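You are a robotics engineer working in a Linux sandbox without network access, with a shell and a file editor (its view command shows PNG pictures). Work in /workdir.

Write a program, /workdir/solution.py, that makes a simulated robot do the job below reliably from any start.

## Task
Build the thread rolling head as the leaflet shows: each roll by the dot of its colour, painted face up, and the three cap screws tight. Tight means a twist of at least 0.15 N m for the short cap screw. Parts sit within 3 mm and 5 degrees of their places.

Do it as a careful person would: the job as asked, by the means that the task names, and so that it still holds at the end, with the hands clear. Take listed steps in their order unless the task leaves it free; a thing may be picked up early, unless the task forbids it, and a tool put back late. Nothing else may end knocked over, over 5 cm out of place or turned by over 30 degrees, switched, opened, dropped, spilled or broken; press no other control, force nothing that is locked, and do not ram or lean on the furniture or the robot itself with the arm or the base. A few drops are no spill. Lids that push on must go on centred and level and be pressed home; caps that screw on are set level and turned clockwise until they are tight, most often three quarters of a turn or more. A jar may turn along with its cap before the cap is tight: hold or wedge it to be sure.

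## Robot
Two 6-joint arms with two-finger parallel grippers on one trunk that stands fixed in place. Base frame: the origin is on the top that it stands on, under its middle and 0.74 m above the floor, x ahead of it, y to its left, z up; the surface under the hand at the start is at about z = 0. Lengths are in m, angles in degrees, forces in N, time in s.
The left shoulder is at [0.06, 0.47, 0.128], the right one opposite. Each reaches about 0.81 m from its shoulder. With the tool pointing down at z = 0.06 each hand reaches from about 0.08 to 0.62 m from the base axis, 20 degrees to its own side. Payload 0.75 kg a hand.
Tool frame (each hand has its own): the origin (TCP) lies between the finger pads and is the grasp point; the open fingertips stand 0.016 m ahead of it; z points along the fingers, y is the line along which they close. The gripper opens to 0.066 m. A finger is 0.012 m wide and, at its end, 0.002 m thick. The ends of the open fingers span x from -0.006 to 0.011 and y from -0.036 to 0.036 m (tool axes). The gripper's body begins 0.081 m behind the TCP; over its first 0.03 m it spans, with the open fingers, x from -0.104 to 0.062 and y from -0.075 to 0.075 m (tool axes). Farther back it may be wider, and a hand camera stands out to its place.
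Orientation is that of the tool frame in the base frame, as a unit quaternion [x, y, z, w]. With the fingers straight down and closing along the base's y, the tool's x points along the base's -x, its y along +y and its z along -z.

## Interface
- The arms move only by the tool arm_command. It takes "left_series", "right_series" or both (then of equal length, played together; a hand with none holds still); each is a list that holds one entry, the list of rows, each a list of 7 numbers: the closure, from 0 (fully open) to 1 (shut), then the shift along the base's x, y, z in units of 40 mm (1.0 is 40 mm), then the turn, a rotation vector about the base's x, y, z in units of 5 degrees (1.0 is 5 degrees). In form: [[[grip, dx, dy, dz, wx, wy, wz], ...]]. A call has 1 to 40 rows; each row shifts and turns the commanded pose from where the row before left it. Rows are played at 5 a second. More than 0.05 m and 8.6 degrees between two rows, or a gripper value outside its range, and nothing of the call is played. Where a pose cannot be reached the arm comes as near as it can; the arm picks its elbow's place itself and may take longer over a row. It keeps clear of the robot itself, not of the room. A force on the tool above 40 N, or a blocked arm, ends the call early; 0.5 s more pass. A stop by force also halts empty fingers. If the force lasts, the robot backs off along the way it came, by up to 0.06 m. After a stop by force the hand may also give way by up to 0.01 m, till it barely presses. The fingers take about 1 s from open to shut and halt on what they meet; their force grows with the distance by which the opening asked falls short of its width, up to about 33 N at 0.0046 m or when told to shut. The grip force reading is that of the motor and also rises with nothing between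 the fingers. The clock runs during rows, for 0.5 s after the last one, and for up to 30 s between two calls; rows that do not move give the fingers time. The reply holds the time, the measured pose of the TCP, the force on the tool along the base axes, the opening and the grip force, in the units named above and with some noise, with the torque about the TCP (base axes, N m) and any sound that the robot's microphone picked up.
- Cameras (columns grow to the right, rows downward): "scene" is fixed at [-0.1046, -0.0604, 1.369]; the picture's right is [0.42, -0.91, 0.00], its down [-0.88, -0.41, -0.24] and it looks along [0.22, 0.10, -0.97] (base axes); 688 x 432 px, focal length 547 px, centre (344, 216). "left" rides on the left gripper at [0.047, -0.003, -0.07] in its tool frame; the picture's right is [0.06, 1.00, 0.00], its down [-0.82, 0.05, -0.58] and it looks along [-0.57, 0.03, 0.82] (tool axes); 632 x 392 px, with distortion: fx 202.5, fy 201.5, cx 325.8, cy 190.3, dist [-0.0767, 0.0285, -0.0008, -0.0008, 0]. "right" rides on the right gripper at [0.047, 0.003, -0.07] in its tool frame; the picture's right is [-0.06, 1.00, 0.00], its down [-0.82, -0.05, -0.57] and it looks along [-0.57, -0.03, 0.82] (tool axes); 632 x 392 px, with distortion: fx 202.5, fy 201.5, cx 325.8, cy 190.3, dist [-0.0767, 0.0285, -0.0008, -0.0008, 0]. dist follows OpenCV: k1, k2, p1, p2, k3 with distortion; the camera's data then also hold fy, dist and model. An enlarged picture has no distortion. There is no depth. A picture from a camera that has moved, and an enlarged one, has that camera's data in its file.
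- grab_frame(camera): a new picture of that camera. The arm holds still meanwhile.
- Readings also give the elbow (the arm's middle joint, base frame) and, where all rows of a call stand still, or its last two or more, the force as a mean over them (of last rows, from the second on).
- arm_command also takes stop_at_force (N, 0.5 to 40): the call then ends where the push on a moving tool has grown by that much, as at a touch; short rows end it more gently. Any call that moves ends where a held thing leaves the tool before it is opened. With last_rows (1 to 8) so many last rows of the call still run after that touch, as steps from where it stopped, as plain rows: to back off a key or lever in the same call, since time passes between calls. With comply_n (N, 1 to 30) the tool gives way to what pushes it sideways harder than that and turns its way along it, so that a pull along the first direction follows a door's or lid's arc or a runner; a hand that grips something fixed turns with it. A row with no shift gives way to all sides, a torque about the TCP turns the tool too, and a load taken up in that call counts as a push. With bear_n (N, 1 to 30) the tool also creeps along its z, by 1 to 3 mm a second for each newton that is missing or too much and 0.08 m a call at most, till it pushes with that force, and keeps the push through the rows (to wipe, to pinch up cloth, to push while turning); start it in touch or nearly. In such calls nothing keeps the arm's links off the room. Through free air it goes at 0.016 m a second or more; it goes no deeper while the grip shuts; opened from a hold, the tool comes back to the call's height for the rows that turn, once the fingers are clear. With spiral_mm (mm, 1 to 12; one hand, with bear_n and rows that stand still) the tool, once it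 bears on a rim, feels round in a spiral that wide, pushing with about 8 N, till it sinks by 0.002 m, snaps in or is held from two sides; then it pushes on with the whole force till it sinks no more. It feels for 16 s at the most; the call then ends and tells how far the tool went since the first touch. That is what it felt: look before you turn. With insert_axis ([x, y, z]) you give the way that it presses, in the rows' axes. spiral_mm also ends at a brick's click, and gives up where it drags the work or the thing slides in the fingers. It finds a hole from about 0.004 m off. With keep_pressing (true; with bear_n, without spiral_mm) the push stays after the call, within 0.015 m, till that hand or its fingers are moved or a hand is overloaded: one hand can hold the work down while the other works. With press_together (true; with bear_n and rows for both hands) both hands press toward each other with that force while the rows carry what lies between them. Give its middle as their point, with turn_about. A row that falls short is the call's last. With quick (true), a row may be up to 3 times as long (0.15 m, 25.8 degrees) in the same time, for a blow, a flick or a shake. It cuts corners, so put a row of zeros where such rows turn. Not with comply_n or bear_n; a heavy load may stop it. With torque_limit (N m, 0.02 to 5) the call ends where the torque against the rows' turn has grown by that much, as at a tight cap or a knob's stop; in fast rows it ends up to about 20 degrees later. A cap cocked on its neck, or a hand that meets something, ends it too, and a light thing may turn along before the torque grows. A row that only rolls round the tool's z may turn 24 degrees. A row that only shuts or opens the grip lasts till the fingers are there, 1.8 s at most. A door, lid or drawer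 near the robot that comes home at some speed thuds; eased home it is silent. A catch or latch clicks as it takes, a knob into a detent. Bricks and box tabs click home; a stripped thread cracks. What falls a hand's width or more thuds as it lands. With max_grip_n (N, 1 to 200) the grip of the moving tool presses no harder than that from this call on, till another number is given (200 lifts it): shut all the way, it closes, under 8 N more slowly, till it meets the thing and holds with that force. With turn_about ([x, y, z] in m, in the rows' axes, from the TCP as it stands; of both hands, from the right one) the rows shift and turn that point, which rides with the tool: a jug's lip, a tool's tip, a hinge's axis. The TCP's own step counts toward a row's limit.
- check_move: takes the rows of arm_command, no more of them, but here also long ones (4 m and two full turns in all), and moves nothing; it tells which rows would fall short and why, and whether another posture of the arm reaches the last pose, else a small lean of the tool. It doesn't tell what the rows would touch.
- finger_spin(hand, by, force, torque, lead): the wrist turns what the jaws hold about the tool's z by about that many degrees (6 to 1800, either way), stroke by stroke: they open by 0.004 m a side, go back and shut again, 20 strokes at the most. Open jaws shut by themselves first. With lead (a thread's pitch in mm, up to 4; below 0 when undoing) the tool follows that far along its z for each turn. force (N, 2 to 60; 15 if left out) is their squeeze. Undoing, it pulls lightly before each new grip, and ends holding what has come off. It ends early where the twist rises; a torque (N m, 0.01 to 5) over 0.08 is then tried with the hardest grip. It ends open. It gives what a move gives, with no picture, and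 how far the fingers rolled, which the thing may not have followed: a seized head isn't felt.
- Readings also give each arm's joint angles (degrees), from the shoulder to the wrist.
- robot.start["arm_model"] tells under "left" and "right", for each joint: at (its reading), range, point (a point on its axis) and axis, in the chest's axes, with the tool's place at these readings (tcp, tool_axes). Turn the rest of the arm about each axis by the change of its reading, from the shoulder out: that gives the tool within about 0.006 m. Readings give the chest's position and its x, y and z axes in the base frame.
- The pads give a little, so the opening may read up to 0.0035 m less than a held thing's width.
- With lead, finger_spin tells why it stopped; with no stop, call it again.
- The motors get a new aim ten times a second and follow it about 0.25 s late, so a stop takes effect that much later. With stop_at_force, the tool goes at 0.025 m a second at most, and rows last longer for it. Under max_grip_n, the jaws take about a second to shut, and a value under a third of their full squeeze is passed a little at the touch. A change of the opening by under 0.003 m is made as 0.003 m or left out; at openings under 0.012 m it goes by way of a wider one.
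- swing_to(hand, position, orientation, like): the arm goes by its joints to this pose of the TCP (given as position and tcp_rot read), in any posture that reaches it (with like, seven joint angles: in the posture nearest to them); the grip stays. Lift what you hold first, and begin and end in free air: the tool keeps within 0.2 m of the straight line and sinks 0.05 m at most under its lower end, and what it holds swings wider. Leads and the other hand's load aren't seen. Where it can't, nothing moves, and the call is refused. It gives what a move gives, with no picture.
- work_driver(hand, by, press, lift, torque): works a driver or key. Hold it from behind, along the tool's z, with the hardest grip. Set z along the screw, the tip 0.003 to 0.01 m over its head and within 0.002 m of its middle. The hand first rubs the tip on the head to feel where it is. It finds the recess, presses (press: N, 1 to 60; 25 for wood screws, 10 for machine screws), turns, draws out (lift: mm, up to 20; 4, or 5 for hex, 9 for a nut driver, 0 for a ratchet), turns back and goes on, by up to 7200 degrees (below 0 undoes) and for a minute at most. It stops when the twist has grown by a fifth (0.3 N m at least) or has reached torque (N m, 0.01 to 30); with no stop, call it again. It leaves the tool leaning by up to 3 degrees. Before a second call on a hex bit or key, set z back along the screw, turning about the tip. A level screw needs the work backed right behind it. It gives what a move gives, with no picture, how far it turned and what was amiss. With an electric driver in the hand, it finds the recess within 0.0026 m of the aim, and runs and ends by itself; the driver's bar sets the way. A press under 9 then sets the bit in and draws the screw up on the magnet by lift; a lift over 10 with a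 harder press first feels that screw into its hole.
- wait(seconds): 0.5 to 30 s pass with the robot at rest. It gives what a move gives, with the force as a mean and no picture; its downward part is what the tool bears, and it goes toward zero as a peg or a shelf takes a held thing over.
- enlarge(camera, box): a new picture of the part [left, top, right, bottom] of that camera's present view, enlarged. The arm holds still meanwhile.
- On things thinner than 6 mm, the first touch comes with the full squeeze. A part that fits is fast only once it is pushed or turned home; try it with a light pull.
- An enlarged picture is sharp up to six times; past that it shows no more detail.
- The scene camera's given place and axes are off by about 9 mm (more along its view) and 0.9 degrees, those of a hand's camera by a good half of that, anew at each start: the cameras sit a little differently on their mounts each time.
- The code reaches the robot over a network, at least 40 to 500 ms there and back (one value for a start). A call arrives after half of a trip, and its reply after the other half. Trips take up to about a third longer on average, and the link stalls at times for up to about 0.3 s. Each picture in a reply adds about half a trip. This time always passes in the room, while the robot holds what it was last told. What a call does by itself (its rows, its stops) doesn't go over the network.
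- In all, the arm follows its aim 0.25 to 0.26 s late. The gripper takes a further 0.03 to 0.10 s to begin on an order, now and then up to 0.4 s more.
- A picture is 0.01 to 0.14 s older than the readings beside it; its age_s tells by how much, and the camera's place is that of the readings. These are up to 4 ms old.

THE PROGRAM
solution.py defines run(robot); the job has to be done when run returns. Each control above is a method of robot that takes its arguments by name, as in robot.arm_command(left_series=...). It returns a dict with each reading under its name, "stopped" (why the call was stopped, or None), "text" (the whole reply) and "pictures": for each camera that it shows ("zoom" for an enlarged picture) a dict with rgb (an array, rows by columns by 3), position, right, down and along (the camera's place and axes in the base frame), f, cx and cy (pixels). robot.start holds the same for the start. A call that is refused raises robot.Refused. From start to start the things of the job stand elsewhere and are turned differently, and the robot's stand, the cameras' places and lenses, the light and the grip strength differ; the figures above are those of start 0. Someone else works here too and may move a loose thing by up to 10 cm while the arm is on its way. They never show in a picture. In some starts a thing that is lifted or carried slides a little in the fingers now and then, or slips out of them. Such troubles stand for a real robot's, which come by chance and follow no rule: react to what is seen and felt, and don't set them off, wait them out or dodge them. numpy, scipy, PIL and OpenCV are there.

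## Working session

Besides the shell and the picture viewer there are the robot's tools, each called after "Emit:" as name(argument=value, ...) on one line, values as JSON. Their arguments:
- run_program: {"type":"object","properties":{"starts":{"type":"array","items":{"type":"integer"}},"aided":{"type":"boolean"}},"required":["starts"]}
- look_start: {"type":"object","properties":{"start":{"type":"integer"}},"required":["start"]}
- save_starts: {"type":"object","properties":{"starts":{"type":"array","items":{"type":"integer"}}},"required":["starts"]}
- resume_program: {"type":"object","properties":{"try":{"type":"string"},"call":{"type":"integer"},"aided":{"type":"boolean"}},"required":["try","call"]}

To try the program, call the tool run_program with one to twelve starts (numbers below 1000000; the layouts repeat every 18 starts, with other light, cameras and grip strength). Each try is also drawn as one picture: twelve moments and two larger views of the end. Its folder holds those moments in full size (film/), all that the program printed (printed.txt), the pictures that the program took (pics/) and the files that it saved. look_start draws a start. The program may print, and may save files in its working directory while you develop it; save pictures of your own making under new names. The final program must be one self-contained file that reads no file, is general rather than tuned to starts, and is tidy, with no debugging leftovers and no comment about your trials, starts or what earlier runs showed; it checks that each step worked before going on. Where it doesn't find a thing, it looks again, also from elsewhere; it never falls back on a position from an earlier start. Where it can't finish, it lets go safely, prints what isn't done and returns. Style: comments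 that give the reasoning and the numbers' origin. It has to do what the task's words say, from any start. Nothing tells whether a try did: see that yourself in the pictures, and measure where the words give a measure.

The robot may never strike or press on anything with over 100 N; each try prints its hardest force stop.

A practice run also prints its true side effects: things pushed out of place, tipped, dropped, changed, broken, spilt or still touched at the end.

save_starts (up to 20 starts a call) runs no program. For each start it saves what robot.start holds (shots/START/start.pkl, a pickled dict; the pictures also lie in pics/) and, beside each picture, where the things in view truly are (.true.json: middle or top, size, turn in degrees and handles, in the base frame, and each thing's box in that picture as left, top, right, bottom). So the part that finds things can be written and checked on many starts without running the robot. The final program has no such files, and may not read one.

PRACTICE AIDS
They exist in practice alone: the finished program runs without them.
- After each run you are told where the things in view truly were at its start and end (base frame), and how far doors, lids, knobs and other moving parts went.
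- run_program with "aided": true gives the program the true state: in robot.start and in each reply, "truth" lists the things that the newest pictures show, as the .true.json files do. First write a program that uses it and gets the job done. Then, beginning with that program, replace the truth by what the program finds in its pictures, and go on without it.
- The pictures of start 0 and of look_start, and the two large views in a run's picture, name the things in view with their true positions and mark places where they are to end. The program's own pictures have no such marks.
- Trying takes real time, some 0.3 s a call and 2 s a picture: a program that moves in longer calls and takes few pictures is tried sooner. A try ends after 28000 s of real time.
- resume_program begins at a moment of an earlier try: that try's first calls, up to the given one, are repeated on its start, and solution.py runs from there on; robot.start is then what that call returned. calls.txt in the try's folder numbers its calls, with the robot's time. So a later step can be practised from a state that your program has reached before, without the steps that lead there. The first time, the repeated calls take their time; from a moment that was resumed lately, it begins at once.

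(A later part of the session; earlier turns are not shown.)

```bash
cd /workdir && ls && wc -l src/*.py && cat build.sh dev.py m_job.py
```

```text
__pycache__
a1.py
a10.py
a11.py
a12.py
a13.py
a14.py
a15.py
a16.py
a17.py
a18.py
a19.py
a2.py
a3.py
a4.py
a5.py
a6.py
a7.py
a8.py
a9.py
build.sh
dev.py
lib.py
m_cal.py
m_chk.py
m_col.py
m_job.py
m_mot.py
m_ramp.py
m_sur.py
meas.py
mo.py
mo2.py
mo3.py
mont.py
off.py
pics
runs
shots
solution.py
src
start0
t1.py
v
vis0.py
viz.py
  164 src/p0_head.py
  303 src/p1_arm.py
  292 src/p2_vision.py
  155 src/p3_shapes.py
  138 src/p4_find.py
   93 src/p5_bench.py
  139 src/p6_plan.py
  139 src/p7_look.py
  181 src/p8_handle.py
  124 src/p9_job.py
 1728 total
#!/bin/bash
# build.sh MAIN  -> dev solution.py ; lib.py always holds the parts without main
cat src/p*.py > lib.py
{ cat lib.py; cat $1; cat <<'E'


_run = run
def run(robot):
    import sys; sys.path.insert(0, '/workdir')
    from dev import Log
    robot = Log(robot)
    try: _run(robot)
    finally: robot.save()
E
} > solution.py; python3 -c "import solution"
"""development helpers: logging wrapper and loaders"""
import numpy as np, pickle, time, glob, cv2
class Log:
    def __init__(s,robot):
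        s.r=robot; s.start=robot.start; s.Refused=robot.Refused; s.log=[('start',{},s.strip(robot.start),None)]; s.tag=None; s.notes=[]; s.now=0; s.last=None; s.out=open('say.txt','w'); s.truth=robot.start.get('truth')
    def strip(s,r):
        o={k:v for k,v in r.items() if k!='pictures'}
        o['pictures']={c:{k:v for k,v in p.items() if k!='rgb'} for c,p in r.get('pictures',{}).items()}
        return o
    def note(s,*a,**k): s.notes.append((len(s.log)-1,a,pickle.loads(pickle.dumps(plain(k)))))
    def say(s,*a):
        with np.printoptions(precision=1,suppress=True,linewidth=200): print(f'[{len(s.log)-1} {s.now:.0f}s]',*[(round(float(x),2) if isinstance(x,(float,np.floating)) else x) for x in a],flush=True,file=s.out)
    def shot(s,sh): s.flush(); s.last=(len(s.log)-1,sh)
    def flush(s):
        if s.last: s.notes.append((s.last[0],('fits',),dict(fits=[(p.astype('f4'),g.astype('f2')) for p,g in s.last[1].fits[-8:]],held=plain(s.last[1].held and (s.last[1].held.shape.name,s.last[1].held.pose)))))
    def __getattr__(s,n):
        f=getattr(s.r,n)
        def g(**kw):
            t=time.time(); r=f(**kw); o=s.strip(r); o['real']=time.time()-t; s.now=r.get('time_s',s.now); s.truth=r.get('truth',s.truth)
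            s.log.append((n,kw,o,s.tag))
            if len(s.log)%50==0: s.save()
            return r
        return g
    def save(s): pickle.dump((s.log,s.notes),open('log.pkl','wb'))
def plain(x):
    if isinstance(x,dict): return {k:plain(v) for k,v in x.items()}
    if isinstance(x,(list,tuple)): return [plain(v) for v in x]
    if type(x).__name__=='Pose': return ('Pose',x.p,x.R)
    return x
def load(run,rgb=True):
    lg,notes=pickle.load(open(run+'/log.pkl','rb')); fs=[f for f in glob.glob(run+'/pics/*.png') if not f.split('/')[-1].startswith('000')]
    fs.sort(key=lambda f:int(f.split('/')[-1].split('_')[0]))
    out=[]; k=0; last=lg[0][2]
    for i,(n,kw,r,tag) in enumerate(lg):
        if 'left_position' in r: last=r
        if i and r['pictures']:
            p=dict(list(r['pictures'].values())[0]); p['file']=fs[k]; k+=1
            if rgb: p['rgb']=cv2.imread(p['file'])[:,:,::-1].copy()
            p['cam']=kw['camera']; p['read']=last; p['tag']=tag; p['truth']=r.get('truth'); p['i']=i; out.append(p)
    return lg,notes,out
class Fake:
    def __init__(s,lg): s.start=lg[0][2]
    def note(s,*a,**k): pass
    def shot(s,sh): pass
    def say(s,*a):
        with np.printoptions(precision=1,suppress=True,linewidth=200): print(*a)
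def run(robot):
    job=Job(robot)
    try: job.build()
    except Trouble as e: print('TROUBLE',e); robot.say('TROUBLE',e)
```

```bash
cd /workdir && cat src/p0_head.py src/p1_arm.py
```

```text
import itertools
from functools import cached_property

import cv2
import numpy as np
from scipy.optimize import least_squares
from scipy.spatial import ConvexHull
from scipy.spatial.transform import Rotation

# Lengths are in m and angles in rad throughout; MM and DEG only make numbers readable.
MM = 0.001
DEG = np.pi / 180
EX, EY, EZ = np.eye(3)


class Trouble(Exception):
    """A step did not work; the caller may look again and repeat it."""


# ---------------------------------------------------------------- small geometry

def unit(v):
    v = np.asarray(v, float)
    return v / np.maximum(np.linalg.norm(v, axis=-1, keepdims=True), 1e-12)


def length(v):
    return np.linalg.norm(v, axis=-1)


def wrap(a):
    return (a + np.pi) % (2 * np.pi) - np.pi


def turn(v):
    """Rotation matrix of a rotation vector."""
    return Rotation.from_rotvec(v).as_matrix()


def rotvec(R):
    return Rotation.from_matrix(R).as_rotvec()


def about(axis, angle):
    """Rotation matrices about one axis, for an angle or an array of angles."""
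    return turn(np.multiply.outer(np.ravel(angle), axis)).reshape(np.shape(angle) + (3, 3))


def heading(a):
    """Level unit vectors at the given angles from the base's x."""
    return np.stack([np.cos(a), np.sin(a), np.zeros_like(a)], -1)


def angle_between(a, b):
    return np.arccos(np.clip(np.sum(unit(a) * unit(b), -1), -1, 1))


def frame_along(z):
    """Some right-handed frame whose third column is z."""
    z = unit(z)
    x = unit(np.cross(EY if abs(z[1]) < 0.9 else EX, z))
    return np.stack([x, np.cross(z, x), z], -1)


class Pose:
    """A rigid placement: position p and rotation matrix R."""

    def __init__(self, p=(0, 0, 0), R=None):
        self.p = np.array(p, float)
        self.R = np.eye(3) if R is None else np.array(R, float)

    def __mul__(self, other):
        return Pose(self(other.p), self.R @ other.R)

    def __call__(self, points):
        return np.asarray(points) @ self.R.T + self.p

    def inverse(self):
        return Pose(-self.p @ self.R, self.R.T)

    def shifted(self, d):
        return Pose(self.p + d, self.R)

    def nudged(self, x):
        """Shifted by x[:3] and turned in place by x[3:], both along its own axes."""
        return self * Pose(x[:3], turn(x[3:]))

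    def toward(self, other, t):
        return Pose(self.p + t * (other.p - self.p), turn(t * rotvec(other.R @ self.R.T)) @ self.R)

    @property
    def axis(self):
        return self.R[:, 2]

    @property
    def yaw(self):
        return np.arctan2(self.R[1, 0], self.R[0, 0])


def flat(x, y, z=0.0, yaw=0.0):
    """A level pose."""
    return Pose((x, y, z), about(EZ, yaw))


def pointing(yaw, lean=0.0):
    """Tool rotation that points down with its -x side toward yaw, then leans its fingers toward
    that side by lean."""
    return about(EZ, yaw) @ about(EY, np.pi - np.asarray(lean))


class Solid:
    """A convex body, given by its corners; used for what hides what and what would touch what."""

    def __init__(self, corners, planes=None):
        self.corners = np.asarray(corners, float)
        if planes is None:
            planes = np.unique(ConvexHull(self.corners).equations.round(7), axis=0)
        self.planes = planes

    def at(self, pose):
        normals = self.planes[:, :3] @ pose.R.T
        return Solid(pose(self.corners), np.c_[normals, self.planes[:, 3] - normals @ pose.p])

    def gap(self, points):
        """A lower bound of the points' distances from the solid, negative inside."""
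        return (points @ self.planes[:, :3].T + self.planes[:, 3]).max(-1)

    def hides(self, eye, points, grow=0.0):
        """Which of the lines of sight from eye to the points pass through the solid."""
        outside = self.planes[:, :3] @ eye + self.planes[:, 3] - grow
        rate = (points - eye) @ self.planes[:, :3].T
        t = -outside / np.where(np.abs(rate) < 1e-12, 1e-12, rate)
        enter = np.where(rate < 0, t, 0).max(-1)
        leave = np.where(rate >= 0, t, 1).min(-1)
        return enter < np.minimum(leave, 1 - (1.5 * MM + 3 * grow) / length(points - eye))

    def with_shadow(self):
        """The solid with all that lies under it."""
        return Solid(np.vstack([self.corners, self.corners * (1, 1, 0) - 0.05 * EZ]))

    def skin(self, spacing=6 * MM):
        """Points all over the surface, about that far apart."""
        points = []
        for a, b, c in self.corners[ConvexHull(self.corners).simplices]:
            n = int(max(length(a - b), length(b - c), length(c - a)) / spacing * 1.5) + 1
            u, v = np.mgrid[:n + 1, :n + 1].reshape(2, -1) / n
            points.append((a + np.outer(u, b - a) + np.outer(v, c - a))[u + v <= 1 + 1e-9])
        points = np.vstack(points)
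        return points[np.unique(np.round(points / spacing), axis=0, return_index=True)[1]]


def rim(radius, z, centre=(0, 0), count=12):
    a = np.arange(count) * 2 * np.pi / count
    return radius * heading(a) + (centre[0], centre[1], z)


def drum(radius, z0, z1, centre=(0, 0), count=16):
    """An upright cylinder, in mm."""
    return Solid(np.vstack([rim(radius, z, centre, count) for z in (z0, z1)]) * MM)


def brick(xs, ys, zs):
    """A box between pairs of coordinates, in mm."""
    return Solid(np.array([(x, y, z) for x in xs for y in ys for z in zs]) * MM)


# ---------------------------------------------------------------- the arms

# The upper arm is cranked, 0.06 m aside on 0.30 m, so it leads the shoulder's reading by this.
CRANK = np.arctan2(0.06, 0.30)
# Joint ranges of robot.start["arm_model"] less a reserve. The elbow also stays off the stretched
# arm (11 degrees) and the wrist off its singular straight position.
JOINT_LOW = np.array([-172, -101, 20, -172, 8, -172]) * DEG
JOINT_HIGH = np.array([172, 68, 175, 172, 124, 172]) * DEG
# The robot keeps an arm from turning more than 77 degrees toward its trunk (check_move tells).
WAIST_INWARD = 76.7 * DEG
# A planned pose keeps this far from all these limits, to leave room for corrections.
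SPARE = np.array([1.2, 3, 7, 20, 4, 10]) * DEG
# How far a joint's aim must lead it before friction lets it slide (measured by slow reversals).
SLACK = np.array([0.15, 0.45, 0.3, 0.18, 0.22, 0.12]) * DEG
FULL_OPENING = 66 * MM
VIEW = (632, 392)                   # a hand camera's picture, in pixels
TIP = 16 * MM                       # the fingertips stand this far ahead of the TCP


class Arm:
    """One arm: its kinematics, their calibration, and moves that allow for joint friction.

    Poses that go in and out are true poses. The readings are motor angles; `offset` turns them
    into true joint angles, `base` is how the arm truly stands, and `mount` is the camera's true
    pose on the tool.
    """

    def __init__(self, robot, name):
        self.robot, self.name = robot, name
        start = robot.start
        model = start["arm_model"][name]
        points = np.array(model["point"])
        self.shoulder = points[1] + start["chest position"]
        self.links = length(np.diff([points[1], points[3], points[5], model["tcp"]], axis=0))
        # The left arm is the right one mirrored: waist and both rolls count the other way.
        way = np.sign(model["axis"][0][2])
        self.signs = np.array([way, 1, 1, way, 1, way])
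        self.low, self.high = JOINT_LOW.copy(), JOINT_HIGH.copy()
        (self.high if way > 0 else self.low)[0] = way * WAIST_INWARD
        self.offset, self.base = np.zeros(6), Pose()
        self.read(start)
        self.lens = start["pictures"][name]
        self.read_mount = self.nominal(self.q).inverse() * camera_pose(self.lens)
        self.mount = self.read_mount
        self.aim = self.q.copy()
        self.slack = SLACK.copy()
        self.doubt = np.array([np.diag([DEG, 0.4 * s])**2 for s in SLACK])     # of aim and slack
        self.closure = 0.0
        self.held = None
        self.cast = None                # its camera's colour shift
        self.calibrated = False
        self.shunned = []               # readings at which something went wrong

    # ---- kinematics

    def chain(self, q):
        """Elbow, wrist, TCP, tool rotation and joint axes for joint angles q (..., 6)."""
        q = np.asarray(q)
        waist = about(EZ, q[..., 0])
        fore = waist @ about(EY, q[..., 1] + q[..., 2])
        rolled = fore @ about(EZ, q[..., 3])
        R = rolled @ about(EY, q[..., 4]) @ about(EZ, q[..., 5])
        elbow = self.shoulder + self.links[0] * (waist @ about(EY, q[..., 1] + CRANK))[..., 2]
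        wrist = elbow + self.links[1] * fore[..., 2]
        axes = np.stack([waist[..., 2], waist[..., 1], waist[..., 1], fore[..., 2],
                         rolled[..., 1], R[..., 2]], -2)
        return elbow, wrist, wrist + self.links[2] * R[..., 2], R, axes

    def nominal(self, q):
        return Pose(*self.chain(q)[2:4])

    def inverse(self, p, R):
        """Joint angles for TCP poses (..., 3) and (..., 3, 3), elbow up; NaN beyond the reach."""
        upper, fore, tool = self.links
        w = p - tool * R[..., 2] - self.shoulder
        span = length(w)
        waist = np.arctan2(w[..., 1], w[..., 0])
        slope = np.arctan2(length(w[..., :2]), w[..., 2])
        far = span >= upper + fore
        span = np.clip(span, 0.02, upper + fore - 1e-9)
        shoulder = slope - np.arccos((upper**2 + span**2 - fore**2) / (2 * upper * span)) - CRANK
        forearm = slope + np.arccos((fore**2 + span**2 - upper**2) / (2 * fore * span))
        M = np.swapaxes(about(EZ, waist) @ about(EY, forearm), -1, -2) @ R
        q = np.stack([waist, shoulder, forearm - shoulder, np.arctan2(M[..., 1, 2], M[..., 0, 2]),
                      np.arccos(np.clip(M[..., 2, 2], -1, 1)),
                      np.arctan2(M[..., 2, 1], -M[..., 2, 0])], -1)
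        return np.where(far[..., None], np.nan, q)

    def true(self, q):
        return self.base * self.nominal(q + self.offset)

    def solve(self, p, R, spare=0.0):
        """The readings at which the tool truly has these poses; NaN where it cannot."""
        q = self.inverse(self.base.inverse()(p), self.base.R.T @ R) - self.offset
        fine = np.all((q > self.low + spare) & (q < self.high - spare), -1)
        return np.where(fine[..., None], q, np.nan)

    def tools(self, q):
        """Positions and rotations of the tool for an array of readings."""
        _, _, p, R, _ = self.chain(q + self.offset)
        return self.base(p), self.base.R @ R

    def reaches(self, pose):
        return not np.isnan(self.solve(pose.p, pose.R)[0])

    @property
    def pose(self):
        return self.true(self.q)

    def calibrate(self, views):
        """Find the joints' offsets and the camera's mount from views of one resting thing, each
        the readings and the thing's pose as the camera saw it. Returns the thing's pose in the
        arm's own frame, and the misfit in units of a view's usual error (0.25 mm, 0.12 degrees)."""
        first = self.nominal(views[0][0]) * self.read_mount * views[0][1]
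        level, middle = flat(*first.p[:2], 0, first.yaw), 0.04 * EZ
        # How far each unknown may stray. The waist's offset cannot be told from a turned base.
        spread = np.r_[np.array([0.01, 0.6, 0.6, 2.5, 2, 2.5]) * DEG, 0.003, 0.003, 0.007, [0.5 * DEG] * 3,
                       0.1, 0.1, 0.003, 0.5 * DEG, 0.5 * DEG, 0.5]

        def misses(x):
            x = x * spread
            mount, thing = self.read_mount.nudged(x[6:12]), level.nudged(x[12:])
            seen = [self.nominal(q + x[:6]) * mount * pose for q, pose in views]
            return np.r_[np.ravel([[(s(middle) - thing(middle)) / (0.25 * MM),
                                    rotvec(s.R @ thing.R.T) / (0.12 * DEG)] for s in seen]), x / spread]

        best = least_squares(misses, least_squares(misses, np.zeros(18)).x, loss="soft_l1", f_scale=2)
        x = best.x * spread
        self.offset, self.mount = x[:6], self.read_mount.nudged(x[6:12])
        return level.nudged(x[12:]), np.sqrt(np.mean(best.fun[:-18]**2))

    # ---- readings

    def read(self, reply):
        """Take joint angles from a reply. Their own reading is rounded to 0.1 degree (0.9 mm at
        the tool), so they are refined with the TCP and the elbow, which read to 0.1 mm."""
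        get = lambda key: np.array(reply[f"{self.name}_{key}"], float)
        q = get("joint angles")[[0, 1, 3, 4, 5, 6]] * DEG * self.signs
        elbow, wrist, tcp, R, axes = self.chain(q)
        pivots = np.array([self.shoulder, self.shoulder, elbow, wrist, wrist, wrist])
        at_elbow = np.cross(axes, elbow - pivots) * (np.arange(6) < 2)[:, None]
        A = np.vstack([np.cross(axes, tcp - pivots).T / (0.08 * MM), at_elbow.T / (0.15 * MM),
                       axes.T / (0.06 * DEG), np.eye(6) / (0.04 * DEG)])
        b = np.r_[(get("position") - tcp) / (0.08 * MM), (get("elbow") - elbow) / (0.15 * MM),
                  rotvec(Rotation.from_quat(get("tcp_rot")).as_matrix() @ R.T) / (0.06 * DEG),
                  np.zeros(6)]
        self.q = q + np.linalg.lstsq(A, b, rcond=None)[0]
        self.opening = float(get("gripper_width"))
        self.force = get("ft_force")
        self.reply = reply

    def angles_of(self, picture):
        """The readings at the moment of a picture; the arm creeps a little after a move."""
        tool = camera_pose(picture) * self.read_mount.inverse()
        q = self.inverse(tool.p, tool.R)
        q = self.q + wrap(q - self.q)
        return q if np.all(np.abs(q - self.q) < 3 * DEG) else self.q

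    # ---- moves

    def play(self, path, touching=False, pause=0, **options):
        """Lead the joints through the readings in path, one row each.

        A joint sticks until its aim leads it by its slack, so each aim is put that far ahead in
        the joint's direction of travel. Returns why the robot stopped early, or None.
        """
        rows, at, aim, way = [], self.q.copy(), self.aim.copy(), np.zeros(6)
        for q in list(path) + [None] * pause:
            new = aim
            if q is not None:
                moving = np.abs(q - at) > 0.01 * DEG
                way = np.where(moving, np.sign(q - at), way)
                new = np.where(moving, q + way * self.slack, aim)
                at = np.where(moving, q, at)
            a, b = self.nominal(aim), self.nominal(new)
            shift, spin = (b.p - a.p) / 0.04, rotvec(b.R @ a.R.T) / (5 * DEG)
            parts = int(max(length(shift) / 1.24, length(spin) / 1.7)) + 1
            rows += [[float(self.closure), *(shift / parts).tolist(), *(spin / parts).tolist()]] * parts
            aim = new
        travel = np.abs(at - self.q).max()
        for i in range(0, len(rows), 40):
            reply = self.robot.arm_command(**{self.name + "_series": [rows[i:i + 40]]}, **options)
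            upset = reply["stopped"] or ("out of reach" if "out of reach" in reply["text"] else None)
            if upset:
                break
        before = self.q  #DBG
        self.read(reply)
        self.robot.note('play', self.name, at=at, aim=aim, q=self.q, before=before, way=way, slack=self.slack, touching=touching, upset=upset)  #DBG
        self.aim = aim
        if upset:
            self.lose_aim()
        elif not touching:          # in touch it is the work that holds a joint back
            self.learn(self.q - at, way, travel)
        return upset

    def lose_aim(self):
        """After a stop, or one of its own skills, the robot aims about where the arm is."""
        self.aim = self.q.copy()
        self.doubt[:, 0, 0] += DEG**2

    def learn(self, miss, way, travel):
        """A Kalman filter per joint: what it ends up off is put down to its aim (which shifts with
        the arm's weight) or to its slack. Both change with the posture, so travel adds doubt."""
        far = min(travel / (40 * DEG), 1)
        drift = np.array([np.diag([(0.03 + 0.5 * far) * DEG, (0.03 + 0.25 * far) * s])**2 for s in SLACK])
        self.doubt += drift
        for j in np.flatnonzero(way):
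            effect = np.array([1, -way[j]])
            spread = self.doubt[j] @ effect
            gain = spread / (effect @ spread + ((0.06 + 0.3 * far) * DEG)**2)
            self.aim[j] += gain[0] * miss[j]
            self.slack[j] = np.clip(self.slack[j] + gain[1] * miss[j], 0, 3 * SLACK[j])
            self.doubt[j] -= np.outer(gain, spread)

    def between(self, a, b, step=35 * MM):
        """Rows from readings a to b along a straight line in joint space, easing in and out."""
        ts = np.linspace(0, 1, 9)[:, None]
        _, _, p, R, _ = self.chain(a + ts * (b - a))
        far = length(np.diff(p, axis=0)).max() * 8
        spin = length(rotvec(R[1:] @ np.swapaxes(R[:-1], 1, 2))).max() * 8
        count = int(max(far / step, spin / (7.6 * DEG))) + 1
        pace = np.ones(count) if count < 3 else np.r_[0.5, np.ones(count - 1), 0.5]
        return list(a + (np.cumsum(pace) / pace.sum())[:, None] * (b - a))

    def line(self, goal, step=25 * MM, start=None):
        """Rows along a straight line of the tool to the pose goal."""
        start = start or self.pose
        count = int(max(length(goal.p - start.p) / step, length(rotvec(goal.R @ start.R.T)) / (7 * DEG))) + 1
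        poses = [start.toward(goal, (k + 1) / count) for k in range(count)]
        path = self.solve(np.array([x.p for x in poses]), np.array([x.R for x in poses]))
        if np.isnan(path).any():
            raise Trouble("a pose is out of reach")
        return list(path)

    def ease_to(self, goal, point=np.zeros(3), step=10 * MM, touching=False):
        """A slow straight move that is exact for a point of the tool frame.

        Every joint that moves stops about 0.1 degree off, so wrist joints that are nearly right
        stay as they are, and the three big joints make up for them.
        """
        path = np.array(self.line(goal, step))
        idle = (np.abs(path - self.q).max(0) < 0.5 * DEG) & (np.arange(6) > 2)
        for q in path:
            place = self.true(q)(point)
            q[idle] = self.q[idle]
            now = self.true(q)(point)
            rates = np.array([self.true(q + 1e-5 * e)(point) - now for e in np.eye(6)[:3]]) / 1e-5
            q[:3] += np.linalg.solve(rates.T, place - now)
        if np.abs(path[:, 0] - self.q[0]).max() < 0.03 * DEG:
            path[:, 0] = self.q[0]
        path = [self.q, *path]
        # The first row only takes up the slack, the last is short, and the pause lets it settle.
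        path.insert(-1, 0.25 * path[-2] + 0.75 * path[-1])
        path[0] = self.q + np.clip(path[1] - self.q, -0.011 * DEG, 0.011 * DEG)
        return self.play(path, touching, pause=3)

    def off_by(self, goal, point=np.zeros(3)):
        return self.pose(point) - goal(point)

    def settle(self, goal, point, across, along=1.5 * MM):
        """Ease a point of the tool to its place until it is that near, level and in height."""
        for _ in range(6):
            off = self.off_by(goal, point)
            self.robot.say('    settle', off / MM)  #DBG
            if length(off[:2]) < across and abs(off[2]) < along:
                return
            self.ease_to(goal, point)
            across, along = 1.15 * across, 1.15 * along

    def set_opening(self, opening):
        """Open or shut the fingers; they halt on what they meet."""
        self.closure = np.clip(1 - opening / FULL_OPENING, 0, 1)
        self.play([], pause=3)

    # ---- its camera

    def shoot(self, box):
        """An enlarged picture of the box (left, top, right, bottom), moved to fit the view."""
        box, size = np.reshape(box, (2, 2)), np.array(VIEW)
        box = box - np.minimum(box[0], 0) - np.maximum(box[1] - size, 0)
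        reply = self.robot.enlarge(camera=self.name, box=np.clip(box, 0, size).astype(int).ravel().tolist())
        return Shot(reply["pictures"]["zoom"], self)

    def shoot_at(self, points, margin):
        """An enlarged picture that holds the points with a margin around them."""
        v = (self.pose * self.mount).inverse()(np.atleast_2d(points))
        depth = np.maximum(v[:, 2:], 0.03)
        xy = np.clip(v[:, :2] / depth, -1.8, 1.8)
        r2 = np.sum(xy**2, 1, keepdims=True)
        k1, k2 = self.lens["dist"][:2]
        pixels = xy * (1 + k1 * r2 + k2 * r2**2) * self.lens["f"] + (self.lens["cx"], self.lens["cy"])
        pad = self.lens["f"] * margin / depth
        low, high = (pixels - pad).min(0), (pixels + pad).max(0)
        half = np.array(VIEW) / 2 * np.clip(((high - low) / VIEW).max(), 1 / 6, 1)  # sharp up to six times
        return self.shoot([(low + high) / 2 - half, (low + high) / 2 + half])


def camera_pose(picture):
    """A picture's given camera pose, with x right, y down and z along the view."""
    U, _, V = np.linalg.svd(np.array([picture["right"], picture["down"], picture["along"]]).T)
    return Pose(picture["position"], U @ V)
```

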